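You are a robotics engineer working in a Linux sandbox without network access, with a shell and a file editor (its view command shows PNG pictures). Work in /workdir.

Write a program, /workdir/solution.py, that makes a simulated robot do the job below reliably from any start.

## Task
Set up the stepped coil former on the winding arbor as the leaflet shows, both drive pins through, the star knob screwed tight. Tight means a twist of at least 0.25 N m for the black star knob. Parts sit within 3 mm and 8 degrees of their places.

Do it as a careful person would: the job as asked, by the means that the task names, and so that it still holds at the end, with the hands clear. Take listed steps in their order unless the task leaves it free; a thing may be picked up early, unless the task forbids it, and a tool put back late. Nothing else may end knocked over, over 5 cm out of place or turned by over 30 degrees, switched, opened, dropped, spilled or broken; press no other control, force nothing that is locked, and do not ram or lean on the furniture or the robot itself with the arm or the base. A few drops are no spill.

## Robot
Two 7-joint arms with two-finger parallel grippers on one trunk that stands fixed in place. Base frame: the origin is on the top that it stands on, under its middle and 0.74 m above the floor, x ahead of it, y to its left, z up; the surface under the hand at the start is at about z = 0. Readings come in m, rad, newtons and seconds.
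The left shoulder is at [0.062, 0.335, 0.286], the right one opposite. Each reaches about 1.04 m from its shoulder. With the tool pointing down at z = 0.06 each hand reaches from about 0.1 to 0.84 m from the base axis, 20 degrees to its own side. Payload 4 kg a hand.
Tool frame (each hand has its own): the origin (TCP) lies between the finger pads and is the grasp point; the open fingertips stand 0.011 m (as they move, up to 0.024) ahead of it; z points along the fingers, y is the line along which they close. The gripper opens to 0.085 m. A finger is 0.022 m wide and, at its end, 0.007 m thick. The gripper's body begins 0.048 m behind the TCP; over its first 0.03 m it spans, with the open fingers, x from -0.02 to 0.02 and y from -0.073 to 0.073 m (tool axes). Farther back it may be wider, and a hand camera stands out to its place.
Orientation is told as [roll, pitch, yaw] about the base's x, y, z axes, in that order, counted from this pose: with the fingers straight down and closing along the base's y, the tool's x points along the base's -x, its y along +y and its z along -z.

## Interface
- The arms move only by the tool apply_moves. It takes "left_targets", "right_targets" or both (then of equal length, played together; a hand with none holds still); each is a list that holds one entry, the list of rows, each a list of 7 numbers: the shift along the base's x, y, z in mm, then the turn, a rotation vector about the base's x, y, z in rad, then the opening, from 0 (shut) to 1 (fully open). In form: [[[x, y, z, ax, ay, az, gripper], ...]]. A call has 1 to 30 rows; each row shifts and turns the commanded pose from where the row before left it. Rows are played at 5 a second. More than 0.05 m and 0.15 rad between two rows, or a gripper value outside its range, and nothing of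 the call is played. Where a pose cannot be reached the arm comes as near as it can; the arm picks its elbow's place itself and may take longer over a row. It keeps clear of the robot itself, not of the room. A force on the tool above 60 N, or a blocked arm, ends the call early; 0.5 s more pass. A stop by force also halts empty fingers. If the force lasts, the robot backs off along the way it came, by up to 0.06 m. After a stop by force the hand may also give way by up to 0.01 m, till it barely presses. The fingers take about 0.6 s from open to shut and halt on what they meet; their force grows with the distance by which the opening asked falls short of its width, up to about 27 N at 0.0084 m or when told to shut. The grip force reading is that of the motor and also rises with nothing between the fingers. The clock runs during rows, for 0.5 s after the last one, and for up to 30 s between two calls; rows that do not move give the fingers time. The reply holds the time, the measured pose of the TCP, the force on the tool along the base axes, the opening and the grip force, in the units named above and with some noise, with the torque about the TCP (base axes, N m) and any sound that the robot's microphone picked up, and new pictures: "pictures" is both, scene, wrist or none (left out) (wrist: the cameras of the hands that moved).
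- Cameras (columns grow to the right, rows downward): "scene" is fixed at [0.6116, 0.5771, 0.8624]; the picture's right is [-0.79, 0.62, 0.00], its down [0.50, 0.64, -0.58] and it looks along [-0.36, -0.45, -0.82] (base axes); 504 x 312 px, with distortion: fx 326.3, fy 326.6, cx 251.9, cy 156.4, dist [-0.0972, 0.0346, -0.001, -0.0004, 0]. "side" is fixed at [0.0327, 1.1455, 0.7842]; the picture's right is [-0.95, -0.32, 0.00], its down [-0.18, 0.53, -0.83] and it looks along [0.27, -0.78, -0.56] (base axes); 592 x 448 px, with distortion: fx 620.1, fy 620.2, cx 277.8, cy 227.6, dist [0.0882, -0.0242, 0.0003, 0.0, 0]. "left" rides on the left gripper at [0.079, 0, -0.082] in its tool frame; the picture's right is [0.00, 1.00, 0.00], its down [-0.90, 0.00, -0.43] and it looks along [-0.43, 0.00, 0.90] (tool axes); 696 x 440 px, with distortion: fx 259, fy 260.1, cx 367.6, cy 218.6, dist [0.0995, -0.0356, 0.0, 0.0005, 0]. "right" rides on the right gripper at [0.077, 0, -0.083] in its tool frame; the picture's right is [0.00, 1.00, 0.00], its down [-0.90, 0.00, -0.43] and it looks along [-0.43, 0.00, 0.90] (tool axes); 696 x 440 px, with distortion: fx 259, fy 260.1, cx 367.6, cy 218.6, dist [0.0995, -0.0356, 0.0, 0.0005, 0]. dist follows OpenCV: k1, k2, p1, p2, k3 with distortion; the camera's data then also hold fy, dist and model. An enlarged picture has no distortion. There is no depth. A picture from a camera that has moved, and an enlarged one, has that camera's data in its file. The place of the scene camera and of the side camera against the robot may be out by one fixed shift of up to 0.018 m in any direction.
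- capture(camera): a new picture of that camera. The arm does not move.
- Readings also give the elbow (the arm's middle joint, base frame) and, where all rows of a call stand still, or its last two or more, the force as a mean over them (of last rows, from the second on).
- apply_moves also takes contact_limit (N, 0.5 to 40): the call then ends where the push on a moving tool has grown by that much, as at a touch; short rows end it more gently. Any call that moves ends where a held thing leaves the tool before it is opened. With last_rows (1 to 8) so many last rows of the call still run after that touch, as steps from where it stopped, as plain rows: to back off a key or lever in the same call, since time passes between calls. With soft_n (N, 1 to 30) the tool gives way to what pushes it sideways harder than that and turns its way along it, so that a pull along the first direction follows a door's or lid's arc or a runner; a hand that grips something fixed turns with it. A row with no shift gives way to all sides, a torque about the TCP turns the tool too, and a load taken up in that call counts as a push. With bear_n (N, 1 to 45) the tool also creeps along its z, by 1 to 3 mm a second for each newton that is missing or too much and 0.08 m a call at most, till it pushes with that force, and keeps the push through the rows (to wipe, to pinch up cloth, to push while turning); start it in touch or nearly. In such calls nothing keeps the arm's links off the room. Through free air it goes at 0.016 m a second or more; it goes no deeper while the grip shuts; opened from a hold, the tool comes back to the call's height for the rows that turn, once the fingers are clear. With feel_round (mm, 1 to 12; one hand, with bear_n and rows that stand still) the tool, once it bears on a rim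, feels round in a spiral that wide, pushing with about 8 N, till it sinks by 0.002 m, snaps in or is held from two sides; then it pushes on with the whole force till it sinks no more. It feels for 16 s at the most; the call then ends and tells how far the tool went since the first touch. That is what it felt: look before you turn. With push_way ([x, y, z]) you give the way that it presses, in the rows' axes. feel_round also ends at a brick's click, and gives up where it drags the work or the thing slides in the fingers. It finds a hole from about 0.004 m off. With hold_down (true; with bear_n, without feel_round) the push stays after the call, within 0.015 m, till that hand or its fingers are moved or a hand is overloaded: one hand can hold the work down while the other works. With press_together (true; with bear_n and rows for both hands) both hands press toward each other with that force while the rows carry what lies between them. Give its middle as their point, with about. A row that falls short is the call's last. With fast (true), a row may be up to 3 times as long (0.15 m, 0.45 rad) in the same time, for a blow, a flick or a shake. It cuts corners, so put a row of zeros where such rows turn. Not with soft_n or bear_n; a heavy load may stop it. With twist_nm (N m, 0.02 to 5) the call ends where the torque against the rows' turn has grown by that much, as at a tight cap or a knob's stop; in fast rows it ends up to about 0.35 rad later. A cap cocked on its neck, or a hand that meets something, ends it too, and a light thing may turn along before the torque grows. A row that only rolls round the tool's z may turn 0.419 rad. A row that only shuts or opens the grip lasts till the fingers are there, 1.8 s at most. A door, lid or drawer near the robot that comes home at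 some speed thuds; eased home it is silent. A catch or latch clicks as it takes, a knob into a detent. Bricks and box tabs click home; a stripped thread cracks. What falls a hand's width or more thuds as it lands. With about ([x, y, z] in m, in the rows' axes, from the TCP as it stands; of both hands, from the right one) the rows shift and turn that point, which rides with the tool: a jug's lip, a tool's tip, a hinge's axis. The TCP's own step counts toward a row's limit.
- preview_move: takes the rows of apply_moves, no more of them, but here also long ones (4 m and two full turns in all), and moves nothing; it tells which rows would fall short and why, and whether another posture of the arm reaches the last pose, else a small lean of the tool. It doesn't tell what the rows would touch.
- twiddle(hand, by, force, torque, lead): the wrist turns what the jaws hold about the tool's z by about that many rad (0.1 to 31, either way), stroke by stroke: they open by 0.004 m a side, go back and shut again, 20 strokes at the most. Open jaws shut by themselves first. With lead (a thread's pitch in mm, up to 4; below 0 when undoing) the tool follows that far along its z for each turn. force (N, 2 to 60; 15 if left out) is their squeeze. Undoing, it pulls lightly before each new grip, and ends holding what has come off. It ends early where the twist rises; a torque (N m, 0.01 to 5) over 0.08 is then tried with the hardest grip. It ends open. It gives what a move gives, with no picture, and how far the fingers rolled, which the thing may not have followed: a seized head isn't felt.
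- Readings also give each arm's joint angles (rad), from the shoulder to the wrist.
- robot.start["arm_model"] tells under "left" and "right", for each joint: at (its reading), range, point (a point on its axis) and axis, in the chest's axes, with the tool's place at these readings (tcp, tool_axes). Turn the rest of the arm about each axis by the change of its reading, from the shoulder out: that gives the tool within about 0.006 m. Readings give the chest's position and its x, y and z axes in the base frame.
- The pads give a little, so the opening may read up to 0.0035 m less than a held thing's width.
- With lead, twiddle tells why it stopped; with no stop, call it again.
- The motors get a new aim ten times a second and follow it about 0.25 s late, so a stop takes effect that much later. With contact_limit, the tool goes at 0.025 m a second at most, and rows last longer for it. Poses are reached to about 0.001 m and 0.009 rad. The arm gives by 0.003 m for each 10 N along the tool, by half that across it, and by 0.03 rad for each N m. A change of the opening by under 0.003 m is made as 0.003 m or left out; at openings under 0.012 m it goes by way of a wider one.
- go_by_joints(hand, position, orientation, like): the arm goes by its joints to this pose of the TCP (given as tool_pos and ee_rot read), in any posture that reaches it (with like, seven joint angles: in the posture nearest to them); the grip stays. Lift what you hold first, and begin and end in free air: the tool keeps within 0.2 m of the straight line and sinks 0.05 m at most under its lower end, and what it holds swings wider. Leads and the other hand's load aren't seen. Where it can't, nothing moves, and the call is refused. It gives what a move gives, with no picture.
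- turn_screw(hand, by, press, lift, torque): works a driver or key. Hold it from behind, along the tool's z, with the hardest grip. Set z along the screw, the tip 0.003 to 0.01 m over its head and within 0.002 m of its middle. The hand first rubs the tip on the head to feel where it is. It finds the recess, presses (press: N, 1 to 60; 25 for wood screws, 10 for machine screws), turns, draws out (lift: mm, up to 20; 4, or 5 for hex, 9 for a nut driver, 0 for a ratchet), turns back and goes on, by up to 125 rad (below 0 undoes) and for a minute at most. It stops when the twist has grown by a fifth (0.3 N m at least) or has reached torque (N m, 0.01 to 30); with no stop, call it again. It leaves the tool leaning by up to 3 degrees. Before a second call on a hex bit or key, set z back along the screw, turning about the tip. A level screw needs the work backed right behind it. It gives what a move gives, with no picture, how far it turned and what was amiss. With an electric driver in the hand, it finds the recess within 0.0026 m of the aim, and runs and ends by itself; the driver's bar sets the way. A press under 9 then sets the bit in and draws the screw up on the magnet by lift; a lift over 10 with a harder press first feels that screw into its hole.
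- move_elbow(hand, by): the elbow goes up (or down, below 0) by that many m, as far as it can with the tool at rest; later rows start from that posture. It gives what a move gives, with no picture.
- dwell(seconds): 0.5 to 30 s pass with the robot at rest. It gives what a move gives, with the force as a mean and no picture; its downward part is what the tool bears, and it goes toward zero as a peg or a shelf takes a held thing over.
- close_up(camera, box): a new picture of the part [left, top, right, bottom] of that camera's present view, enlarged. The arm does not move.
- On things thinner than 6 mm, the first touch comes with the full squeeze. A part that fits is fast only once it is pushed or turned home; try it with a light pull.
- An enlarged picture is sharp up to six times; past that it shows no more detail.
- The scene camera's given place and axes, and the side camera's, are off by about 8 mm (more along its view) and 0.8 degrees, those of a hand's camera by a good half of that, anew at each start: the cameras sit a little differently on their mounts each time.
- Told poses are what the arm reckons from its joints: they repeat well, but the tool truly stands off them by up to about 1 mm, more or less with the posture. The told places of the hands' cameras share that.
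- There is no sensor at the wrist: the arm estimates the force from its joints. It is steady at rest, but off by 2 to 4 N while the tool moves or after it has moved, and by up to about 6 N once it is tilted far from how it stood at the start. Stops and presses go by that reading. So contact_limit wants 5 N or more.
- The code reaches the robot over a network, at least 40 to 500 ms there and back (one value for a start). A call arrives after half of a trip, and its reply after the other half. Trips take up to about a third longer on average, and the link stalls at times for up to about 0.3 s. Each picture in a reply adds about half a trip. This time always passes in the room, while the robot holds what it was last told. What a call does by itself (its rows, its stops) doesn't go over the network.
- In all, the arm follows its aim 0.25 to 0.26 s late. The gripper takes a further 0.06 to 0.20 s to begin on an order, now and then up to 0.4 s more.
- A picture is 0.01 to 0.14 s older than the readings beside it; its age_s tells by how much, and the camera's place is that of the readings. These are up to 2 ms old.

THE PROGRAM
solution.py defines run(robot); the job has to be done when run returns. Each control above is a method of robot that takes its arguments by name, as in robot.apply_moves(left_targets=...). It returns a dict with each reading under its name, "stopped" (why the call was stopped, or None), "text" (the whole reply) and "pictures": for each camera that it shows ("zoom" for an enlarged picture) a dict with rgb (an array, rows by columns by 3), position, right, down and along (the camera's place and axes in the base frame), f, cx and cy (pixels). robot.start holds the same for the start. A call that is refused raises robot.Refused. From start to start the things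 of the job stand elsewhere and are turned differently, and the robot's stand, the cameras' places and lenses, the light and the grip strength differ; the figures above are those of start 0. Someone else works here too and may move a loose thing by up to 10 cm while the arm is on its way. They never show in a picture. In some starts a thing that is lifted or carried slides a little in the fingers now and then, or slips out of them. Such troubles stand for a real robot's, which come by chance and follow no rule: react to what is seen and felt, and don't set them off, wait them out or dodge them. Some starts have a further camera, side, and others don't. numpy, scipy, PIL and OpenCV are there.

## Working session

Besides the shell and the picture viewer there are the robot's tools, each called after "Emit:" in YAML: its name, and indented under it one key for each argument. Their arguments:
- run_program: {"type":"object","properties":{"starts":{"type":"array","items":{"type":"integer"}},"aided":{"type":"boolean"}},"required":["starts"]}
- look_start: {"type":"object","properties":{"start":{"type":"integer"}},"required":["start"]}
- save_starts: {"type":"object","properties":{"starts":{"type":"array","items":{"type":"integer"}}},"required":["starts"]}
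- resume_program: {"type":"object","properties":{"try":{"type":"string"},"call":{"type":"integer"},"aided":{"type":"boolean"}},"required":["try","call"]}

Start 0 reads:
t: 0.0
left_tool_pos: [0.401, 0.482, 0.3313]
left_ee_rot: [0.0, -0.001, 0.0]
left_force: [0.0, 0.0, 0.0]
left_wrist_torque: [0.0, 0.0, 0.0]
left_grip_width: 0.0852
left_grip_force: 0.1
left_joint angles: [0.319, 0.192, 0.909, 1.634, -0.154, 1.389, -2.532]
left_elbow: [0.143, 0.3109, 0.6977]
right_tool_pos: [0.3753, 0.0251, 0.2671]
right_ee_rot: [0.0, -0.002, 0.002]
right_force: [0.0, 0.0, 0.0]
right_wrist_torque: [0.0, 0.0, 0.0]
right_grip_width: 0.0852
right_grip_force: 0.0
right_joint angles: [0.834, 0.426, -0.012, 1.443, 0.007, 1.271, 2.295]
right_elbow: [0.1809, -0.2052, 0.669]
chest position: [-0.0001, 0.0, 0.2857]
chest axes: [[1.0, 0.0, 0.0], [0.0, 1.0, 0.0], [0.0, 0.0, 1.0]]
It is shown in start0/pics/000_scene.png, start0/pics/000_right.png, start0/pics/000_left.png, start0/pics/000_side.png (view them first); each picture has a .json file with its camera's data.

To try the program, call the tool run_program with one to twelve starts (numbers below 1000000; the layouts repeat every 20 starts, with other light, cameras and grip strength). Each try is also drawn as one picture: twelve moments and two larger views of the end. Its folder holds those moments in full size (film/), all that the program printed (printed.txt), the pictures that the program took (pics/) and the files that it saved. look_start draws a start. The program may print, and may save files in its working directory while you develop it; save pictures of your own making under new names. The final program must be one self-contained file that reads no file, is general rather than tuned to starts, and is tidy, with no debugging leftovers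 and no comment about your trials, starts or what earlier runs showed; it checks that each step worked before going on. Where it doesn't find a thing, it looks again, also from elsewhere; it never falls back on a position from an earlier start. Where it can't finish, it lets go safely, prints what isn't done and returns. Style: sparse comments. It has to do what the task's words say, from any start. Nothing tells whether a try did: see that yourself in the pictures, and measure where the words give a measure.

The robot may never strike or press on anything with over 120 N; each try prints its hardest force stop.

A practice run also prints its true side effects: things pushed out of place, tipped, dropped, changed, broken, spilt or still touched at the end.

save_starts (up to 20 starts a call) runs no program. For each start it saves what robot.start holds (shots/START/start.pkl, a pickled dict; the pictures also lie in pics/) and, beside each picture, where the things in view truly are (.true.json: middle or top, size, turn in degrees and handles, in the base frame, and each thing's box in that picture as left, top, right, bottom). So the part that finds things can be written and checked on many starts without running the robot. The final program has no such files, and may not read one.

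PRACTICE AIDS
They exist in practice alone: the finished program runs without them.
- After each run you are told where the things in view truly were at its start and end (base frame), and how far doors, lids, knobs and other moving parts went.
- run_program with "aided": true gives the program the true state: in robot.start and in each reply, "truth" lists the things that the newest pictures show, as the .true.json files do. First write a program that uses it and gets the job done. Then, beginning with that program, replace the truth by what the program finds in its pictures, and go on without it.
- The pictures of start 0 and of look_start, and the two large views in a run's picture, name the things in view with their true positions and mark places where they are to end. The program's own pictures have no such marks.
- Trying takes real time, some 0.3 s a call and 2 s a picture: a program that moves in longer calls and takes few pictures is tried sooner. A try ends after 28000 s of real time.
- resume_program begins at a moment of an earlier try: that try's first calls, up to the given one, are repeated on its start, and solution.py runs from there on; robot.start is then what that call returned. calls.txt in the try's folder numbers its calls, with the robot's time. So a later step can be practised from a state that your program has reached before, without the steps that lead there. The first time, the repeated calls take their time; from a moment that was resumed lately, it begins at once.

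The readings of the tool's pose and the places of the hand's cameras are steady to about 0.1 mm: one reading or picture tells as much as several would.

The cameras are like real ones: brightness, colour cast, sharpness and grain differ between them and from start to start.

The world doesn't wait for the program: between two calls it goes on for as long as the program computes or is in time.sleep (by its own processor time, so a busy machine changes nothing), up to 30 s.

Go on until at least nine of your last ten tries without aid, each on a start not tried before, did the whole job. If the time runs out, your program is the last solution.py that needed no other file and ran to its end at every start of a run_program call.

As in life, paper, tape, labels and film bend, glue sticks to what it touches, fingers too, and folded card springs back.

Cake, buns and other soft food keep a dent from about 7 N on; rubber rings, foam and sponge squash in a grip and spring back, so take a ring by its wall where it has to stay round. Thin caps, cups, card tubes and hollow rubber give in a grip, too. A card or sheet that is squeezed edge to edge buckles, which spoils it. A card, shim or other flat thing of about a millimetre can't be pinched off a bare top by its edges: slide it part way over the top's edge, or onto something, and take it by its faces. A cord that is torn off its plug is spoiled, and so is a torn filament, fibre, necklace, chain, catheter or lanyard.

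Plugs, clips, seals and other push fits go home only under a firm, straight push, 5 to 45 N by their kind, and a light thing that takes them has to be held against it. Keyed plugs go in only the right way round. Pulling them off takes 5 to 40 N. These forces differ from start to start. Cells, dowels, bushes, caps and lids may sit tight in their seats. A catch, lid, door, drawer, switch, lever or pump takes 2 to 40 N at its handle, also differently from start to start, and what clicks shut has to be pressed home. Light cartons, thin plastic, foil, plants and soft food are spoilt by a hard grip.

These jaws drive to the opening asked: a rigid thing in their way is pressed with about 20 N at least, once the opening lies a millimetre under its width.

```bash
cd /workdir; ls -laR . | head -60; cat start0/pics/*.json; nproc; free -g; python3 -c "import cv2, scipy, numpy; print(cv2.__version__, scipy.__version__, numpy.__version__)"
```

```text
.:
total 16
drwxr-xr-x  4 agent agent 4096 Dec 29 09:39 .
drwxr-xr-x 22 root  root  4096 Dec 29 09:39 ..
drwxr-xr-x  2 agent agent 4096 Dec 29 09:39 pics
drwxr-xr-x  3 agent agent 4096 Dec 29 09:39 start0

./pics:
total 8
drwxr-xr-x 2 agent agent 4096 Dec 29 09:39 .
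drwxr-xr-x 4 agent agent 4096 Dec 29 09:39 ..

./start0:
total 12
drwxr-xr-x 3 agent agent 4096 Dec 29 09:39 .
drwxr-xr-x 4 agent agent 4096 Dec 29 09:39 ..
drwxr-xr-x 2 agent agent 4096 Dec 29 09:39 pics

./start0/pics:
total 1544
drwxr-xr-x 2 agent agent   4096 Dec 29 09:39 .
drwxr-xr-x 3 agent agent   4096 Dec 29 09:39 ..
-rw-r--r-- 1 agent agent    270 Jan  1  1970 000_left.json
-rw-r--r-- 1 agent agent 477564 Jan  1  1970 000_left.png
-rw-r--r-- 1 agent agent    268 Jan  1  1970 000_right.json
-rw-r--r-- 1 agent agent 475907 Jan  1  1970 000_right.png
-rw-r--r-- 1 agent agent    276 Jan  1  1970 000_scene.json
-rw-r--r-- 1 agent agent 257198 Jan  1  1970 000_scene.png
-rw-r--r-- 1 agent agent    274 Jan  1  1970 000_side.json
-rw-r--r-- 1 agent agent 339059 Jan  1  1970 000_side.png
{"position": [0.3221, 0.4824, 0.4134], "right": [-0.0003, 1.0, 0.001], "down": [0.9019, -0.0002, 0.4318], "along": [0.4318, 0.0011, -0.9019], "f": 259.0, "cx": 367.6, "cy": 218.6, "fy": 260.1, "dist": [0.0995, -0.0356, 0.0, 0.0005, 0], "model": "radial", "age_s": 0.029}{"position": [0.298, 0.0249, 0.3509], "right": [-0.002, 1.0, 0.0011], "down": [0.9018, 0.0014, 0.4323], "along": [0.4323, 0.0018, -0.9018], "f": 259.0, "cx": 367.6, "cy": 218.6, "fy": 260.1, "dist": [0.0995, -0.0356, 0.0, 0.0005, 0], "model": "radial", "age_s": 0.021}{"position": [0.6116, 0.5771, 0.8624], "right": [-0.7876, 0.6162, 0.0], "down": [0.5031, 0.643, -0.5774], "along": [-0.3558, -0.4548, -0.8164], "f": 326.3, "cx": 251.9, "cy": 156.4, "fy": 326.6, "dist": [-0.0972, 0.0346, -0.001, -0.0004, 0], "model": "radial", "age_s": 0.035}{"position": [0.0327, 1.1455, 0.7842], "right": [-0.9468, -0.3218, 0.0], "down": [-0.1814, 0.5336, -0.8261], "along": [0.2659, -0.7821, -0.5635], "f": 620.1, "cx": 277.8, "cy": 227.6, "fy":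 620.2, "dist": [0.0882, -0.0242, 0.0003, 0.0, 0], "model": "radial", "age_s": 0.022}2
               total        used        free      shared  buff/cache   available
Mem:               3           0           3           0           0           3
Swap:              0           0           0
4.12.0 1.16.1 2.3.5
```

View /workdir/start0/pics/000_scene.png

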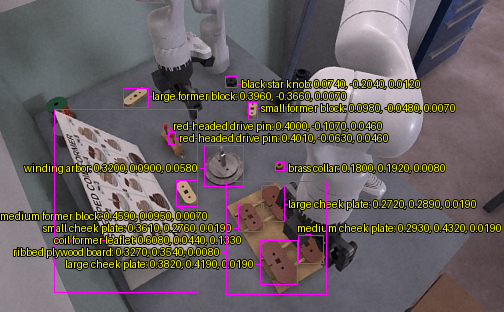

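View /workdir/start0/pics/000_right.png

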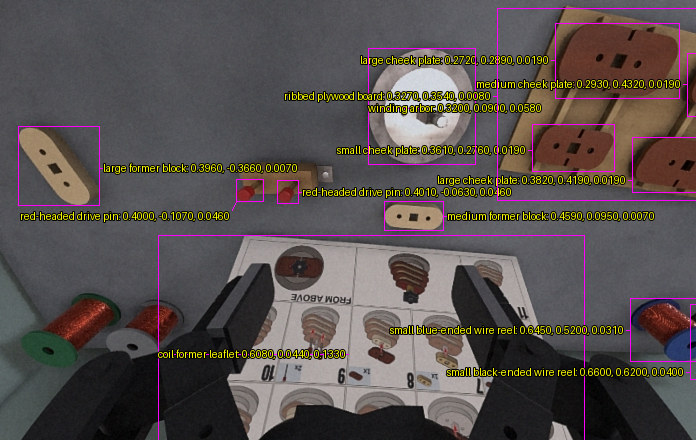

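View /workdir/start0/pics/000_left.png

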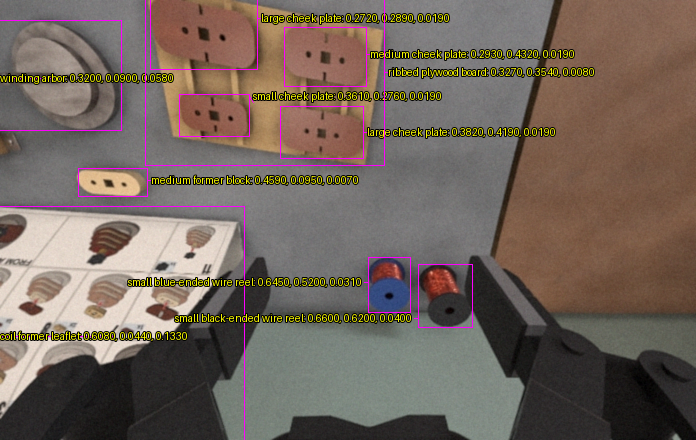

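View /workdir/start0/pics/000_side.png

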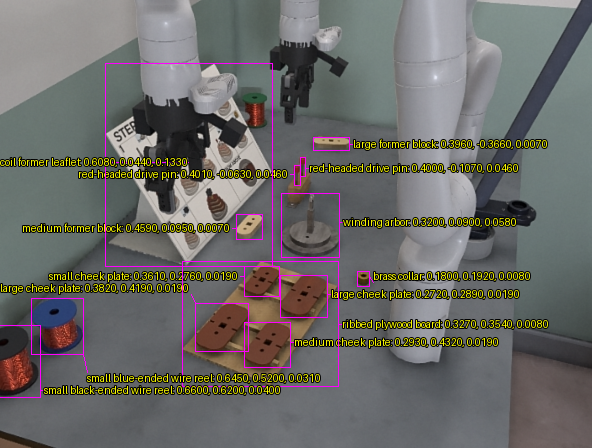

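Emit:
save_starts:
  starts: [0,1,2,3,4,5,6,7,8,9,10,11,12,13,14,15,16,17,18,19]

```text
shots/0: start.pkl, pics/000_scene.true.json, pics/000_right.true.json, pics/000_left.true.json, pics/000_side.true.json
shots/1: start.pkl, pics/000_scene.true.json, pics/000_right.true.json, pics/000_left.true.json, pics/000_side.true.json
shots/2: start.pkl, pics/000_scene.true.json, pics/000_right.true.json, pics/000_left.true.json, pics/000_side.true.json
shots/3: start.pkl, pics/000_scene.true.json, pics/000_right.true.json, pics/000_left.true.json, pics/000_side.true.json
shots/4: start.pkl, pics/000_scene.true.json, pics/000_right.true.json, pics/000_left.true.json, pics/000_side.true.json
shots/5: start.pkl, pics/000_scene.true.json, pics/000_right.true.json, pics/000_left.true.json, pics/000_side.true.json
shots/6: start.pkl, pics/000_scene.true.json, pics/000_right.true.json, pics/000_left.true.json, pics/000_side.true.json
shots/7: start.pkl, pics/000_scene.true.json, pics/000_right.true.json, pics/000_left.true.json, pics/000_side.true.json
shots/8: start.pkl, pics/000_scene.true.json, pics/000_right.true.json, pics/000_left.true.json, pics/000_side.true.json
shots/9: start.pkl, pics/000_scene.true.json, pics/000_right.true.json, pics/000_left.true.json, pics/000_side.true.json
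shots/10: start.pkl, pics/000_scene.true.json, pics/000_right.true.json, pics/000_left.true.json, pics/000_side.true.json
shots/11: start.pkl, pics/000_scene.true.json, pics/000_right.true.json, pics/000_left.true.json, pics/000_side.true.json
shots/12: start.pkl, pics/000_scene.true.json, pics/000_right.true.json, pics/000_left.true.json, pics/000_side.true.json
shots/13: start.pkl, pics/000_scene.true.json, pics/000_right.true.json, pics/000_left.true.json, pics/000_side.true.json
shots/14: start.pkl, pics/000_scene.true.json, pics/000_right.true.json, pics/000_left.true.json, pics/000_side.true.json
shots/15: start.pkl, pics/000_scene.true.json, pics/000_right.true.json, pics/000_left.true.json, pics/000_side.true.json
shots/16: start.pkl, pics/000_scene.true.json, pics/000_right.true.json, pics/000_left.true.json, pics/000_side.true.json
shots/17: start.pkl, pics/000_scene.true.json, pics/000_right.true.json, pics/000_left.true.json, pics/000_side.true.json
shots/18: start.pkl, pics/000_scene.true.json, pics/000_right.true.json, pics/000_left.true.json, pics/000_side.true.json
shots/19: start.pkl, pics/000_scene.true.json, pics/000_right.true.json, pics/000_left.true.json, pics/000_side.true.json
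```

```bash
cd /workdir; ls shots/0 shots/0/pics; cat shots/0/pics/000_scene.true.json; echo; cat shots/0/pics/000_side.true.json; python3 -c "
import pickle
d=pickle.load(open('shots/0/start.pkl','rb'))
for k,v in d.items():
    if k=='pictures':
        for c,p in v.items(): print(c,{a:(b if a!='rgb' else b.shape) for a,b in p.items()})
    else: print(k,v)
"
```

```text
shots/0:
pics
start.pkl

shots/0/pics:
000_left.json
000_left.png
000_left.true.json
000_right.json
000_right.png
000_right.true.json
000_scene.json
000_scene.png
000_scene.true.json
000_side.json
000_side.png
000_side.true.json
{"time_s": 0.0, "things": [{"name": "large cheek plate", "centre": [0.272, 0.289, 0.019], "size": [0.116, 0.056, 0.005], "yaw": -98.0, "tilt": 0, "foot_top_z": [0.016, 0.021], "box": [261, 185, 284, 221]}, {"name": "large former block", "centre": [0.396, -0.366, 0.007], "size": [0.1, 0.042, 0.014], "yaw": 13.0, "tilt": 0, "foot_top_z": [0.0, 0.014], "box": [123, 88, 148, 107]}, {"name": "large cheek plate", "centre": [0.382, 0.419, 0.019], "size": [0.116, 0.056, 0.005], "yaw": -98.0, "tilt": 0, "foot_top_z": [0.016, 0.021], "box": [260, 240, 297, 284]}, {"name": "medium former block", "centre": [0.459, 0.095, 0.007], "size": [0.084, 0.036, 0.014], "yaw": 86.0, "tilt": 0, "foot_top_z": [0.0, 0.014], "box": [176, 180, 197, 206]}, {"name": "medium cheek plate", "centre": [0.293, 0.432, 0.019], "size": [0.1, 0.05, 0.005], "yaw": -98.0, "tilt": 0, "foot_top_z": [0.016, 0.021], "box": [298, 235, 323, 263]}, {"name": "small former block", "centre": [0.098, -0.048, 0.007], "size": [0.068, 0.03, 0.014], "yaw": 48.0, "tilt": 0, "foot_top_z": [0.0, 0.014], "box": [248, 102, 257, 119]}, {"name": "small cheek plate", "centre": [0.361, 0.276, 0.019], "size": [0.084, 0.044, 0.005], "yaw": -98.0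, "tilt": 0, "foot_top_z": [0.016, 0.021], "box": [238, 203, 263, 231]}, {"name": "red-headed drive pin", "centre": [0.401, -0.063, 0.046], "size": [0.014, 0.014, 0.084], "yaw": -90.0, "tilt": 1, "foot_top_z": [0.004, 0.088], "box": [168, 132, 175, 144]}, {"name": "red-headed drive pin", "centre": [0.4, -0.107, 0.046], "size": [0.014, 0.014, 0.084], "yaw": -90.0, "tilt": 0, "foot_top_z": [0.004, 0.088], "box": [163, 123, 169, 135]}, {"name": "brass collar", "centre": [0.18, 0.192, 0.008], "size": [0.024, 0.024, 0.016], "yaw": 162.0, "tilt": 0, "foot_top_z": [0.0, 0.016], "box": [275, 162, 284, 170]}, {"name": "black star knob", "centre": [0.074, -0.204, 0.012], "size": [0.044, 0.044, 0.024], "yaw": 130.0, "tilt": 0, "foot_top_z": [0.0, 0.024], "box": [225, 76, 237, 87]}, {"name": "winding arbor", "centre": [0.32, 0.09, 0.058], "size": [0.124, 0.124, 0.115], "yaw": -90.0, "tilt": 0, "foot_top_z": [0.0, 0.115], "box": [204, 145, 243, 186]}, {"name": "coil former leaflet", "centre": [0.608, 0.044, 0.133], "size": [0.42, 0.193, 0.265], "yaw": -95.0, "tilt": 0, "foot_top_z": [0.0, 0.265], "box": [54, 109, 197, 292]}, {"name": "ribbed plywood board", "centre": [0.327, 0.354, 0.008], "size": [0.28, 0.17, 0.016], "yaw": -98.0, "tilt": 0, "foot_top_z": [0.0, 0.016], "box": [226, 181, 326, 294]}, {"name": "small blue-ended wire reel", "centre": [0.645, 0.52, 0.031], "size": [0.072, 0.072, 0.062], "yaw": -90.0, "tilt": 0, "foot_top_z": [0.0, 0.062]}, {"name": "small black-ended wire reel", "centre": [0.66, 0.62, 0.04], "size": [0.072, 0.072, 0.08], "yaw": -90.0, "tilt": 0, "foot_top_z": [0.0, 0.08]}]}
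{"time_s": 0.0, "things": [{"name": "large cheek plate", "centre": [0.272, 0.289, 0.019], "size": [0.116, 0.056, 0.005], "yaw": -98.0, "tilt": 0, "foot_top_z": [0.016, 0.021], "box": [280, 275, 327, 317]}, {"name": "large former block", "centre": [0.396, -0.366, 0.007], "size": [0.1, 0.042, 0.014], "yaw": 13.0, "tilt": 0, "foot_top_z": [0.0, 0.014], "box": [313, 137, 349, 150]}, {"name": "large cheek plate", "centre": [0.382, 0.419, 0.019], "size": [0.116, 0.056, 0.005], "yaw": -98.0, "tilt": 0, "foot_top_z": [0.016, 0.021], "box": [195, 303, 248, 351]}, {"name": "medium former block", "centre": [0.459, 0.095, 0.007], "size": [0.084, 0.036, 0.014], "yaw": 86.0, "tilt": 0, "foot_top_z": [0.0, 0.014], "box": [236, 214, 262, 239]}, {"name": "medium cheek plate", "centre": [0.293, 0.432, 0.019], "size": [0.1, 0.05, 0.005], "yaw": -98.0, "tilt": 0, "foot_top_z": [0.016, 0.021], "box": [244, 322, 290, 367]}, {"name": "small former block", "centre": [0.098, -0.048, 0.007], "size": [0.068, 0.03, 0.014], "yaw": 48.0, "tilt": 0, "foot_top_z": [0.0, 0.014]}, {"name": "small cheek plate", "centre": [0.361, 0.276, 0.019], "size": [0.084, 0.044, 0.005], "yaw": -98.0, "tilt": 0, "foot_top_z": [0.016, 0.021], "box": [244, 266, 279, 296]}, {"name": "red-headed drive pin", "centre": [0.401, -0.063, 0.046], "size": [0.014, 0.014, 0.084], "yaw": -90.0, "tilt": 1, "foot_top_z": [0.004, 0.088], "box": [294, 165, 300, 185]}, {"name": "red-headed drive pin", "centre": [0.4, -0.107, 0.046], "size": [0.014, 0.014, 0.084], "yaw": -90.0, "tilt": 0, "foot_top_z": [0.004, 0.088], "box": [300, 157, 305, 176]}, {"name": "brass collar", "centre": [0.18, 0.192, 0.008], "size": [0.024, 0.024, 0.016], "yaw": 162.0, "tilt": 0, "foot_top_z": [0.0, 0.016], "box": [357, 271, 369, 286]}, {"name": "black star knob",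 "centre": [0.074, -0.204, 0.012], "size": [0.044, 0.044, 0.024], "yaw": 130.0, "tilt": 0, "foot_top_z": [0.0, 0.024]}, {"name": "winding arbor", "centre": [0.32, 0.09, 0.058], "size": [0.124, 0.124, 0.115], "yaw": -90.0, "tilt": 0, "foot_top_z": [0.0, 0.115], "box": [281, 193, 339, 257]}, {"name": "coil former leaflet", "centre": [0.608, 0.044, 0.133], "size": [0.42, 0.193, 0.265], "yaw": -95.0, "tilt": 0, "foot_top_z": [0.0, 0.265], "box": [105, 63, 272, 266]}, {"name": "ribbed plywood board", "centre": [0.327, 0.354, 0.008], "size": [0.28, 0.17, 0.016], "yaw": -98.0, "tilt": 0, "foot_top_z": [0.0, 0.016], "box": [182, 261, 338, 386]}, {"name": "small blue-ended wire reel", "centre": [0.645, 0.52, 0.031], "size": [0.072, 0.072, 0.062], "yaw": -90.0, "tilt": 0, "foot_top_z": [0.0, 0.062], "box": [31, 298, 83, 354]}, {"name": "small black-ended wire reel", "centre": [0.66, 0.62, 0.04], "size": [0.072, 0.072, 0.08], "yaw": -90.0, "tilt": 0, "foot_top_z": [0.0, 0.08], "box": [-24, 325, 40, 397]}]}stopped None
text t: 0.0
left_tool_pos: [0.401, 0.482, 0.3313]
left_ee_rot: [0.0, -0.001, 0.0]
left_force: [0.0, 0.0, 0.0]
left_wrist_torque: [0.0, 0.0, 0.0]
left_grip_width: 0.0852
left_grip_force: 0.1
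left_joint angles: [0.319, 0.192, 0.909, 1.634, -0.154, 1.389, -2.532]
left_elbow: [0.143, 0.3109, 0.6977]
right_tool_pos: [0.3753, 0.0251, 0.2671]
right_ee_rot: [0.0, -0.002, 0.002]
right_force: [0.0, 0.0, 0.0]
right_wrist_torque: [0.0, 0.0, 0.0]
right_grip_width: 0.0852
right_grip_force: 0.0
right_joint angles: [0.834, 0.426, -0.012, 1.443, 0.007, 1.271, 2.295]
right_elbow: [0.1809, -0.2052, 0.669]
chest position: [-0.0001, 0.0, 0.2857]
chest axes: [[1.0, 0.0, 0.0], [0.0, 1.0, 0.0], [0.0, 0.0, 1.0]]
t 0.0
left_tool_pos [0.401, 0.482, 0.3313]
left_ee_rot [0.0, -0.001, 0.0]
left_force [0.0, 0.0, 0.0]
left_wrist_torque [0.0, 0.0, 0.0]
left_grip_width 0.0852
left_grip_force 0.1
left_joint angles [0.319, 0.192, 0.909, 1.634, -0.154, 1.389, -2.532]
left_elbow [0.143, 0.3109, 0.6977]
right_tool_pos [0.3753, 0.0251, 0.2671]
right_ee_rot [0.0, -0.002, 0.002]
right_force [0.0, 0.0, 0.0]
right_wrist_torque [0.0, 0.0, 0.0]
right_grip_width 0.0852
right_grip_force 0.0
right_joint angles [0.834, 0.426, -0.012, 1.443, 0.007, 1.271, 2.295]
right_elbow [0.1809, -0.2052, 0.669]
chest position [-0.0001, 0.0, 0.2857]
chest axes [[1.0, 0.0, 0.0], [0.0, 1.0, 0.0], [0.0, 0.0, 1.0]]
scene {'position': array([0.6116, 0.5771, 0.8624]), 'right': array([-0.7876,  0.6162,  0.    ]), 'down': array([ 0.5031,  0.643 , -0.5774]), 'along': array([-0.3558, -0.4548, -0.8164]), 'f': 326.3, 'cx': 251.9, 'cy': 156.4, 'fy': 326.6, 'dist': array([-0.0972,  0.0346, -0.001 , -0.0004,  0.    ]), 'model': 'radial', 'age_s': 0.035, 'rgb': (312, 504, 3)}
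right {'position': array([0.298 , 0.0249, 0.3509]), 'right': array([-0.002 ,  1.    ,  0.0011]), 'down': array([0.9018, 0.0014, 0.4323]), 'along': array([ 0.4323,  0.0018, -0.9018]), 'f': 259.0, 'cx': 367.6, 'cy': 218.6, 'fy': 260.1, 'dist': array([ 0.0995, -0.0356,  0.    ,  0.0005,  0.    ]), 'model': 'radial', 'age_s': 0.021, 'rgb': (440, 696, 3)}
left {'position': array([0.3221, 0.4824, 0.4134]), 'right': array([-3.e-04,  1.e+00,  1.e-03]), 'down': array([ 9.019e-01, -2.000e-04,  4.318e-01]), 'along': array([ 0.4318,  0.0011, -0.9019]), 'f': 259.0, 'cx': 367.6, 'cy': 218.6, 'fy': 260.1, 'dist': array([ 0.0995, -0.0356,  0.    ,  0.0005,  0.    ]), 'model': 'radial', 'age_s': 0.029, 'rgb': (440, 696, 3)}
side {'position': array([0.0327, 1.1455, 0.7842]), 'right': array([-0.9468, -0.3218,  0.    ]), 'down': array([-0.1814,  0.5336, -0.8261]), 'along': array([ 0.2659, -0.7821, -0.5635]), 'f': 620.1, 'cx': 277.8, 'cy': 227.6, 'fy': 620.2, 'dist': array([ 0.0882, -0.0242,  0.0003,  0.    ,  0.    ]), 'model': 'radial', 'age_s': 0.022, 'rgb': (448, 592, 3)}
arm_model {'left': {'at': [0.3194, 0.19146, 0.90949, 1.63398, -0.15324, 1.38998, -2.53265], 'range': [[-3.05433, 3.05433], [-2.19911, 2.19911], [-3.05433, 3.05433], [0.03491, 2.53073], [-3.05433, 3.05433], [-2.04204, 2.04204], [-3.05433, 3.05433]], 'point': [[0.06, 0.33, -0.1283], [0.0617, 0.3351, 0.0], [0.1017, 0.3286, 0.2066], [0.1432, 0.3107, 0.4121], [0.3149, 0.4227, 0.374], [0.4005, 0.4822, 0.355], [0.4008, 0.4821, 0.1876]], 'axis': [[0.0, 0.0, -1.0], [0.314, 0.9494, 0.0], [0.1807, -0.0598, 0.9817], [-0.5427, 0.8264, 0.1502], [0.8072, 0.5626, -0.1787], [-0.5718, 0.8204, -0.0001], [0.001, 0.0006, -1.0]], 'slides': [False, False, False, False, False, False, False], 'tcp': [0.4009, 0.4822, 0.0455], 'tool_axes': [[-1.0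, 0.0003, -0.001], [0.0003, 1.0, 0.0006], [0.001, 0.0006, -1.0]]}, 'right': {'at': [0.83409, 0.42621, -0.01257, 1.44286, 0.00628, 1.27095, 2.29563], 'range': [[-3.05433, 3.05433], [-2.19911, 2.19911], [-3.05433, 3.05433], [0.03491, 2.53073], [-3.05433, 3.05433], [-2.04204, 2.04204], [-3.05433, 3.05433]], 'point': [[0.06, -0.33, -0.1283], [0.064, -0.3336, 0.0], [0.1271, -0.2735, 0.1916], [0.1808, -0.2048, 0.3832], [0.308, -0.0513, 0.322], [0.3749, 0.0247, 0.2909], [0.375, 0.0249, 0.1234]], 'axis': [[0.0, 0.0, 1.0], [-0.7406, 0.6719, 0.0], [-0.2777, -0.3062, -0.9106], [-0.7482, 0.6634, 0.0052], [-0.633, -0.7162, 0.2938], [-0.7495, 0.662, -0.0008], [-0.0016, -0.0006, 1.0]], 'slides': [False, False, False, False, False, False, False], 'tcp': [0.3753, 0.025, -0.0186], 'tool_axes': [[-1.0, -0.0014, -0.0016], [-0.0014, 1.0, 0.0006], [0.0016, 0.0006, -1.0]]}}
```

```bash
cd /workdir; cat > tbl.py <<'E'
import json,glob,pickle,sys
for s in range(20):
    th={}
    for f in glob.glob(f'shots/{s}/pics/*.true.json'):
        for t in json.load(open(f))['things']:
            th[(t['name'],tuple(t['centre']))]=t
    d=pickle.load(open(f'shots/{s}/start.pkl','rb'))
    print('== start',s,list(d['pictures']),d['left_tool_pos'],d['right_tool_pos'],d['left_ee_rot'],d['right_ee_rot'],d['chest position'])
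    for k in sorted(th):
        t=th[k]
        print('   ',t['name'],t['centre'],t['size'],t['yaw'],t['tilt'],t.get('handles',''))
E
python3 tbl.py > tbl.txt; sed -n 1,110p tbl.txt; grep == tbl.txt
```

```text
== start 0 ['scene', 'right', 'left', 'side'] [0.401, 0.482, 0.3313] [0.3753, 0.0251, 0.2671] [0.0, -0.001, 0.0] [0.0, -0.002, 0.002] [-0.0001, 0.0, 0.2857]
    black star knob [0.074, -0.204, 0.012] [0.044, 0.044, 0.024] 130.0 0 
    brass collar [0.18, 0.192, 0.008] [0.024, 0.024, 0.016] 162.0 0 
    coil former leaflet [0.608, 0.044, 0.133] [0.42, 0.193, 0.265] -95.0 0 
    large cheek plate [0.272, 0.289, 0.019] [0.116, 0.056, 0.005] -98.0 0 
    large cheek plate [0.382, 0.419, 0.019] [0.116, 0.056, 0.005] -98.0 0 
    large former block [0.396, -0.366, 0.007] [0.1, 0.042, 0.014] 13.0 0 
    medium cheek plate [0.293, 0.432, 0.019] [0.1, 0.05, 0.005] -98.0 0 
    medium former block [0.459, 0.095, 0.007] [0.084, 0.036, 0.014] 86.0 0 
    red-headed drive pin [0.4, -0.107, 0.046] [0.014, 0.014, 0.084] -90.0 0 
    red-headed drive pin [0.401, -0.063, 0.046] [0.014, 0.014, 0.084] -90.0 1 
    ribbed plywood board [0.327, 0.354, 0.008] [0.28, 0.17, 0.016] -98.0 0 
    small black-ended wire reel [0.66, 0.62, 0.04] [0.072, 0.072, 0.08] -90.0 0 
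    small blue-ended wire reel [0.645, 0.52, 0.031] [0.072, 0.072, 0.062] -90.0 0 
    small cheek plate [0.361, 0.276, 0.019] [0.084, 0.044, 0.005] -98.0 0 
    small former block [0.098, -0.048, 0.007] [0.068, 0.03, 0.014] 48.0 0 
    winding arbor [0.32, 0.09, 0.058] [0.124, 0.124, 0.115] -90.0 0 
== start 1 ['scene', 'right', 'left', 'side'] [0.3723, 0.3957, 0.3158] [0.376, 0.0082, 0.3213] [0.0, -0.002, -0.002] [0.0, 0.0, 0.0] [-0.0001, 0.0, 0.2857]
    black star knob [0.355, -0.229, 0.012] [0.044, 0.044, 0.024] 113.0 0 
    brass collar [0.275, -0.221, 0.008] [0.024, 0.024, 0.016] -103.0 0 
    coil former leaflet [0.544, 0.153, 0.133] [0.42, 0.193, 0.265] -103.0 0 
    large cheek plate [0.225, 0.259, 0.019] [0.116, 0.056, 0.005] -92.0 0 
    large cheek plate [0.32, 0.4, 0.019] [0.116, 0.056, 0.005] -92.0 0 
    large former block [0.173, -0.02, 0.007] [0.1, 0.042, 0.014] 128.0 0 
    medium cheek plate [0.23, 0.403, 0.019] [0.1, 0.05, 0.005] -92.0 0 
    medium former block [0.131, 0.097, 0.007] [0.084, 0.036, 0.014] 94.0 0 
    red-headed drive pin [0.4, -0.157, 0.046] [0.014, 0.014, 0.084] -90.0 0 
    red-headed drive pin [0.4, -0.113, 0.046] [0.014, 0.014, 0.084] -90.0 1 
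    ribbed plywood board [0.272, 0.329, 0.008] [0.28, 0.17, 0.016] -92.0 0 
    small black-ended wire reel [0.66, 0.57, 0.04] [0.072, 0.072, 0.08] -90.0 0 
    small blue-ended wire reel [0.645, 0.47, 0.031] [0.072, 0.072, 0.062] -90.0 0 
    small cheek plate [0.315, 0.256, 0.019] [0.084, 0.044, 0.005] -92.0 0 
    small former block [0.461, -0.254, 0.007] [0.068, 0.03, 0.014] -94.0 0 
    winding arbor [0.32, 0.04, 0.058] [0.124, 0.124, 0.115] -90.0 0 
== start 2 ['scene', 'right', 'left', 'side'] [0.396, 0.2332, 0.3013] [0.4474, -0.1062, 0.2489] [0.0, 0.0, 0.0] [0.0, 0.002, -0.003] [0.0002, -0.0, 0.2857]
    black star knob [0.405, -0.384, 0.012] [0.044, 0.044, 0.024] 62.0 0 
    brass collar [0.349, -0.169, 0.008] [0.024, 0.024, 0.016] 96.0 0 
    coil former leaflet [0.554, 0.084, 0.133] [0.42, 0.193, 0.265] -83.0 0 
    large cheek plate [0.231, 0.207, 0.019] [0.116, 0.056, 0.005] -103.0 0 
    large cheek plate [0.35, 0.328, 0.019] [0.116, 0.056, 0.005] -103.0 0 
    large former block [0.273, -0.25, 0.007] [0.1, 0.042, 0.014] -137.0 0 
    medium cheek plate [0.262, 0.348, 0.019] [0.1, 0.05, 0.005] -103.0 0 
    medium former block [0.078, -0.223, 0.007] [0.084, 0.036, 0.014] 79.0 0 
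    red-headed drive pin [0.4, -0.207, 0.046] [0.014, 0.014, 0.084] -90.0 0 
    red-headed drive pin [0.4, -0.163, 0.046] [0.014, 0.014, 0.084] -90.0 1 
    ribbed plywood board [0.291, 0.268, 0.008] [0.28, 0.17, 0.016] -103.0 0 
    small blue-ended wire reel [0.645, 0.42, 0.031] [0.072, 0.072, 0.062] -90.0 0 
    small cheek plate [0.319, 0.188, 0.019] [0.084, 0.044, 0.005] -103.0 0 
    small former block [0.34, -0.386, 0.007] [0.068, 0.03, 0.014] 84.0 0 
    small grey-ended wire reel [0.66, -0.43, 0.031] [0.072, 0.072, 0.062] -90.0 0 
    winding arbor [0.32, -0.01, 0.058] [0.124, 0.124, 0.115] -90.0 0 
== start 3 ['scene', 'right', 'left', 'side'] [0.4635, 0.2843, 0.2535] [0.4295, -0.1639, 0.3044] [0.0, -0.004, 0.0] [0.0, 0.0, 0.0] [0.0, -0.0001, 0.2859]
    black star knob [0.187, -0.179, 0.012] [0.044, 0.044, 0.024] 163.0 0 
    brass collar [0.344, -0.321, 0.008] [0.024, 0.024, 0.016] 111.0 0 
    coil former leaflet [0.537, 0.012, 0.133] [0.42, 0.193, 0.265] -91.0 0 
    large cheek plate [0.225, 0.102, 0.019] [0.116, 0.056, 0.005] -81.0 0 
    large cheek plate [0.292, 0.259, 0.019] [0.116, 0.056, 0.005] -81.0 0 
    large former block [0.383, -0.444, 0.007] [0.1, 0.042, 0.014] 19.0 0 
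    medium cheek plate [0.203, 0.245, 0.019] [0.1, 0.05, 0.005] -81.0 0 
    medium former block [0.263, -0.349, 0.007] [0.084, 0.036, 0.014] -6.0 0 
    red-headed drive pin [0.4, -0.307, 0.046] [0.014, 0.014, 0.084] -90.0 0 
    red-headed drive pin [0.401, -0.263, 0.046] [0.014, 0.014, 0.084] -90.0 1 
    ribbed plywood board [0.259, 0.181, 0.008] [0.28, 0.17, 0.016] -81.0 0 
    small black-ended wire reel [0.66, 0.42, 0.04] [0.072, 0.072, 0.08] -90.0 0 
    small blue-ended wire reel [0.645, 0.32, 0.031] [0.072, 0.072, 0.062] -90.0 0 
    small cheek plate [0.314, 0.116, 0.019] [0.084, 0.044, 0.005] -81.0 0 
    small former block [0.243, -0.55, 0.007] [0.068, 0.03, 0.014] -113.0 0 
    winding arbor [0.32, -0.11, 0.058] [0.124, 0.124, 0.115] -90.0 0 
== start 4 ['scene', 'right', 'left', 'side'] [0.5173, 0.4318, 0.2985] [0.3724, -0.0531, 0.3133] [0.0, -0.002, 0.0] [0.0, -0.003, -0.002] [-0.0001, 0.0001, 0.2857]
    black star knob [0.166, -0.28, 0.012] [0.044, 0.044, 0.024] 94.0 0 
    brass collar [0.329, -0.4, 0.008] [0.024, 0.024, 0.016] -44.0 0 
    coil former leaflet [0.638, -0.065, 0.133] [0.42, 0.193, 0.265] -90.0 0 
    large cheek plate [0.347, 0.267, 0.019] [0.116, 0.056, 0.005] -92.0 0 
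    large cheek plate [0.442, 0.408, 0.019] [0.116, 0.056, 0.005] -92.0 0 
    large former block [0.442, -0.251, 0.007] [0.1, 0.042, 0.014] 138.0 0 
    medium cheek plate [0.352, 0.411, 0.019] [0.1, 0.05, 0.005] -92.0 0 
    medium former block [0.217, -0.077, 0.007] [0.084, 0.036, 0.014] -94.0 0 
    red-headed drive pin [0.45, -0.157, 0.046] [0.014, 0.014, 0.084] -90.0 0 
    red-headed drive pin [0.451, -0.113, 0.046] [0.014, 0.014, 0.084] -90.0 1 
    ribbed plywood board [0.395, 0.338, 0.008] [0.28, 0.17, 0.016] -92.0 0 
    small black-ended wire reel [0.71, 0.57, 0.04] [0.072, 0.072, 0.08] -90.0 0 
    small blue-ended wire reel [0.695, 0.47, 0.031] [0.072, 0.072, 0.062] -90.0 0 
    small cheek plate [0.437, 0.264, 0.019] [0.084, 0.044, 0.005] -92.0 0 
    small former block [0.312, -0.156, 0.007] [0.068, 0.03, 0.014] 26.0 0 
    winding arbor [0.37, 0.04, 0.058] [0.124, 0.124, 0.115] -90.0 0 
== start 5 ['scene', 'right', 'left', 'side'] [0.4426, 0.1249, 0.3077] [0.486, -0.2432, 0.2997] [0.0, 0.0, -0.002] [0.0, -0.002, -0.002] [0.0001, 0.0002, 0.2858]
    black star knob [0.381, -0.341, 0.012] [0.044, 0.044, 0.024] -81.0 0 
    brass collar [0.61, -0.34, 0.008] [0.024, 0.024, 0.016] 115.0 0 
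    coil former leaflet [0.626, -0.02, 0.133] [0.42, 0.193, 0.265] -97.0 0 
    large cheek plate [0.312, 0.057, 0.019] [0.116, 0.056, 0.005] -89.0 0 
    large cheek plate [0.399, 0.203, 0.019] [0.116, 0.056, 0.005] -89.0 0 
    large former block [0.336, -0.227, 0.007] [0.1, 0.042, 0.014] -158.0 0 
    medium cheek plate [0.309, 0.201, 0.019] [0.1, 0.05, 0.005] -89.0 0 
    medium former block [0.319, -0.444, 0.007] [0.084, 0.036, 0.014] 13.0 0 
    red-headed drive pin [0.45, -0.307, 0.046] [0.014, 0.014, 0.084] -90.0 0 
    red-headed drive pin [0.45, -0.263, 0.046] [0.014, 0.014, 0.084] -90.0 1 
    ribbed plywood board [0.356, 0.13, 0.008] [0.28, 0.17, 0.016] -89.0 0 
    small blue-ended wire reel [0.695, 0.32, 0.031] [0.072, 0.072, 0.062] -90.0 0 
    small cheek plate [0.402, 0.059, 0.019] [0.084, 0.044, 0.005] -89.0 0 
    small former block [0.533, -0.351, 0.007] [0.068, 0.03, 0.014] 63.0 0 
    winding arbor [0.37, -0.11, 0.058] [0.124, 0.124, 0.115] -90.0 0 
== start 6 ['scene', 'right', 'left', 'side'] [0.4778, 0.403, 0.2918] [0.3755, -0.0238, 0.335] [0.0, 0.0, 0.0] [0.0, 0.0, 0.0] [-0.0001, -0.0, 0.2857]
    black star knob [0.264, -0.274, 0.012] [0.044, 0.044, 0.024] -19.0 0 
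    brass collar [0.35, -0.335, 0.008] [0.024, 0.024, 0.016] -11.0 0 
    coil former leaflet [0.597, 0.091, 0.133] [0.42, 0.193, 0.265] -90.0 0 
    large cheek plate [0.241, 0.202, 0.019] [0.116, 0.056, 0.005] -90.0 0 
    large cheek plate [0.332, 0.346, 0.019] [0.116, 0.056, 0.005] -90.0 0 
    large former block [0.417, -0.289, 0.007] [0.1, 0.042, 0.014] -110.0 0 
    medium cheek plate [0.242, 0.346, 0.019] [0.1, 0.05, 0.005] -90.0 0 
    medium former block [0.178, 0.022, 0.007] [0.084, 0.036, 0.014] -174.0 0 
== start 0 ['scene', 'right', 'left', 'side'] [0.401, 0.482, 0.3313] [0.3753, 0.0251, 0.2671] [0.0, -0.001, 0.0] [0.0, -0.002, 0.002] [-0.0001, 0.0, 0.2857]
== start 1 ['scene', 'right', 'left', 'side'] [0.3723, 0.3957, 0.3158] [0.376, 0.0082, 0.3213] [0.0, -0.002, -0.002] [0.0, 0.0, 0.0] [-0.0001, 0.0, 0.2857]
== start 2 ['scene', 'right', 'left', 'side'] [0.396, 0.2332, 0.3013] [0.4474, -0.1062, 0.2489] [0.0, 0.0, 0.0] [0.0, 0.002, -0.003] [0.0002, -0.0, 0.2857]
== start 3 ['scene', 'right', 'left', 'side'] [0.4635, 0.2843, 0.2535] [0.4295, -0.1639, 0.3044] [0.0, -0.004, 0.0] [0.0, 0.0, 0.0] [0.0, -0.0001, 0.2859]
== start 4 ['scene', 'right', 'left', 'side'] [0.5173, 0.4318, 0.2985] [0.3724, -0.0531, 0.3133] [0.0, -0.002, 0.0] [0.0, -0.003, -0.002] [-0.0001, 0.0001, 0.2857]
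== start 5 ['scene', 'right', 'left', 'side'] [0.4426, 0.1249, 0.3077] [0.486, -0.2432, 0.2997] [0.0, 0.0, -0.002] [0.0, -0.002, -0.002] [0.0001, 0.0002, 0.2858]
== start 6 ['scene', 'right', 'left', 'side'] [0.4778, 0.403, 0.2918] [0.3755, -0.0238, 0.335] [0.0, 0.0, 0.0] [0.0, 0.0, 0.0] [-0.0001, -0.0, 0.2857]
== start 7 ['scene', 'right', 'left', 'side'] [0.462, 0.2861, 0.2691] [0.4297, -0.1627, 0.2665] [0.0, 0.0, 0.0] [0.0, -0.002, 0.0] [0.0001, 0.0001, 0.2858]
== start 8 ['scene', 'right', 'left', 'side'] [0.4382, 0.3931, 0.2697] [0.4477, -0.1029, 0.324] [0.0, -0.002, 0.003] [-0.002, 0.002, 0.0] [0.0001, 0.0001, 0.2859]
== start 9 ['scene', 'right', 'left', 'side'] [0.4405, 0.3183, 0.3175] [0.4428, -0.1243, 0.2593] [0.0, -0.001, 0.0] [0.002, 0.0, -0.003] [-0.0001, 0.0, 0.2857]
== start 10 ['scene', 'right', 'left', 'side'] [0.5034, 0.3294, 0.2549] [0.443, -0.124, 0.334] [0.0, 0.0, 0.002] [0.0, -0.002, 0.0] [0.0002, -0.0001, 0.2858]
== start 11 ['scene', 'right', 'left', 'side'] [0.4854, 0.3969, 0.3236] [0.3768, 0.0018, 0.2604] [0.0, 0.0, 0.0] [0.0, -0.002, 0.002] [0.0001, 0.0001, 0.2859]
== start 12 ['scene', 'right', 'left', 'side'] [0.514, 0.3306, 0.2895] [0.4536, -0.0717, 0.2603] [0.0, 0.0, -0.002] [0.0, 0.002, 0.0] [0.0001, -0.0001, 0.2859]
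== start 13 ['scene', 'right', 'left', 'side'] [0.4589, 0.5031, 0.343] [0.3761, -0.0129, 0.3039] [0.0, 0.0, 0.0] [0.0, 0.0, 0.0] [0.0001, -0.0, 0.2857]
== start 14 ['scene', 'right', 'left', 'side'] [0.4148, 0.1981, 0.2899] [0.4294, -0.1643, 0.2622] [0.0, 0.0, 0.0] [-0.002, -0.002, 0.0] [-0.0002, -0.0001, 0.2859]
== start 15 ['scene', 'right', 'left', 'side'] [0.4566, 0.294, 0.2803] [0.3666, -0.0832, 0.3256] [-0.002, 0.002, -0.002] [0.0, 0.002, 0.0] [0.0, -0.0, 0.286]
== start 16 ['scene', 'right', 'left', 'side'] [0.4466, 0.109, 0.2561] [0.495, -0.2248, 0.2753] [0.0, 0.0, 0.002] [0.0, -0.002, -0.002] [-0.0, -0.0001, 0.2857]
== start 17 ['scene', 'right', 'left', 'side'] [0.3627, 0.2826, 0.3289] [0.4553, -0.0622, 0.2571] [-0.004, 0.0, 0.002] [0.0, -0.002, -0.002] [-0.0003, 0.0, 0.2858]
== start 18 ['scene', 'right', 'left', 'side'] [0.4079, 0.2123, 0.2891] [0.4353, -0.1484, 0.3077] [0.0, 0.0, 0.0] [0.002, -0.002, 0.0] [0.0001, 0.0, 0.286]
== start 19 ['scene', 'right', 'left', 'side'] [0.3931, 0.2384, 0.3062] [0.3624, -0.1014, 0.3455] [0.001, -0.002, 0.0] [0.0, 0.0, 0.0] [0.0001, 0.0001, 0.2858]
```

```bash
cd /workdir; mkdir -p v; python3 -c "
import pickle,numpy as np,cv2
for part,rng in enumerate([range(0,12),range(12,20)]):
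    ims=[]
    for s in rng:
        d=pickle.load(open(f'shots/{s}/start.pkl','rb'))
        im=d['pictures']['scene']['rgb'].copy()
        print(s,im.shape,d['pictures']['scene']['position'],d['pictures']['scene']['f'], d['pictures']['right']['rgb'].shape,d['pictures']['right']['f'],d['pictures']['right']['dist'])
        im=cv2.resize(im,(504,312))
        cv2.putText(im,str(s),(5,25),0,0.9,(255,255,0),2)
        ims.append(im)
    while len(ims)%3: ims.append(ims[0]*0)
    M=np.vstack([np.hstack(ims[i:i+3]) for i in range(0,len(ims),3)])
    cv2.imwrite(f'v/m{part}.png',M[:,:,::-1])
"
```

```text
0 (312, 504, 3) [0.6116 0.5771 0.8624] 326.3 (440, 696, 3) 259.0 [ 0.0995 -0.0356  0.      0.0005  0.    ]
1 (312, 504, 3) [-0.2841 -0.2385  0.8509] 380.5 (440, 696, 3) 259.0 [ 0.0995 -0.0356  0.      0.0005  0.    ]
2 (312, 504, 3) [0.3076 0.78   0.6171] 320.8 (440, 696, 3) 259.0 [ 0.0995 -0.0356  0.      0.0005  0.    ]
3 (312, 504, 3) [-0.0245  0.3887  0.8902] 292.6 (440, 696, 3) 259.0 [ 0.0995 -0.0356  0.      0.0005  0.    ]
4 (312, 504, 3) [0.2994 0.6539 0.8321] 325.0 (440, 696, 3) 259.0 [ 0.0995 -0.0356  0.      0.0005  0.    ]
5 (312, 504, 3) [0.6144 0.6679 1.0407] 380.5 (440, 696, 3) 259.0 [ 0.0995 -0.0356  0.      0.0005  0.    ]
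6 (312, 504, 3) [0.0514 0.7822 0.5957] 340.0 (440, 696, 3) 259.0 [ 0.0995 -0.0356  0.      0.0005  0.    ]
7 (312, 504, 3) [0.029  0.4216 0.8885] 380.5 (440, 696, 3) 259.0 [ 0.0995 -0.0356  0.      0.0005  0.    ]
8 (312, 504, 3) [0.2223 0.6394 0.8463] 324.1 (440, 696, 3) 259.0 [ 0.0995 -0.0356  0.      0.0005  0.    ]
9 (312, 504, 3) [-0.2311  0.6845  1.0579] 380.5 (440, 696, 3) 259.0 [ 0.0995 -0.0356  0.      0.0005  0.    ]
10 (312, 504, 3) [0.3206 0.7405 0.6541] 328.8 (440, 696, 3) 259.0 [ 0.0995 -0.0356  0.      0.0005  0.    ]
11 (312, 504, 3) [0.2171 0.6922 0.7767] 304.4 (440, 696, 3) 259.0 [ 0.0995 -0.0356  0.      0.0005  0.    ]
12 (312, 504, 3) [-0.614   1.4655  1.378 ] 380.5 (440, 696, 3) 259.0 [ 0.0995 -0.0356  0.      0.0005  0.    ]
13 (312, 504, 3) [-0.1691 -0.3042  0.8153] 275.5 (440, 696, 3) 259.0 [ 0.0995 -0.0356  0.      0.0005  0.    ]
14 (312, 504, 3) [-0.0116  0.358   0.8978] 306.0 (440, 696, 3) 259.0 [ 0.0995 -0.0356  0.      0.0005  0.    ]
15 (312, 504, 3) [0.1543 0.6877 0.5976] 338.2 (440, 696, 3) 259.0 [ 0.0995 -0.0356  0.      0.0005  0.    ]
16 (312, 504, 3) [-0.1609  0.7301  0.9456] 380.5 (440, 696, 3) 259.0 [ 0.0995 -0.0356  0.      0.0005  0.    ]
17 (312, 504, 3) [0.5375 1.1181 0.7848] 380.5 (440, 696, 3) 259.0 [ 0.0995 -0.0356  0.      0.0005  0.    ]
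18 (312, 504, 3) [-0.1225  0.4421  0.774 ] 364.1 (440, 696, 3) 259.0 [ 0.0995 -0.0356  0.      0.0005  0.    ]
19 (312, 504, 3) [-0.2026  1.2222  1.1737] 380.5 (440, 696, 3) 259.0 [ 0.0995 -0.0356  0.      0.0005  0.    ]
```

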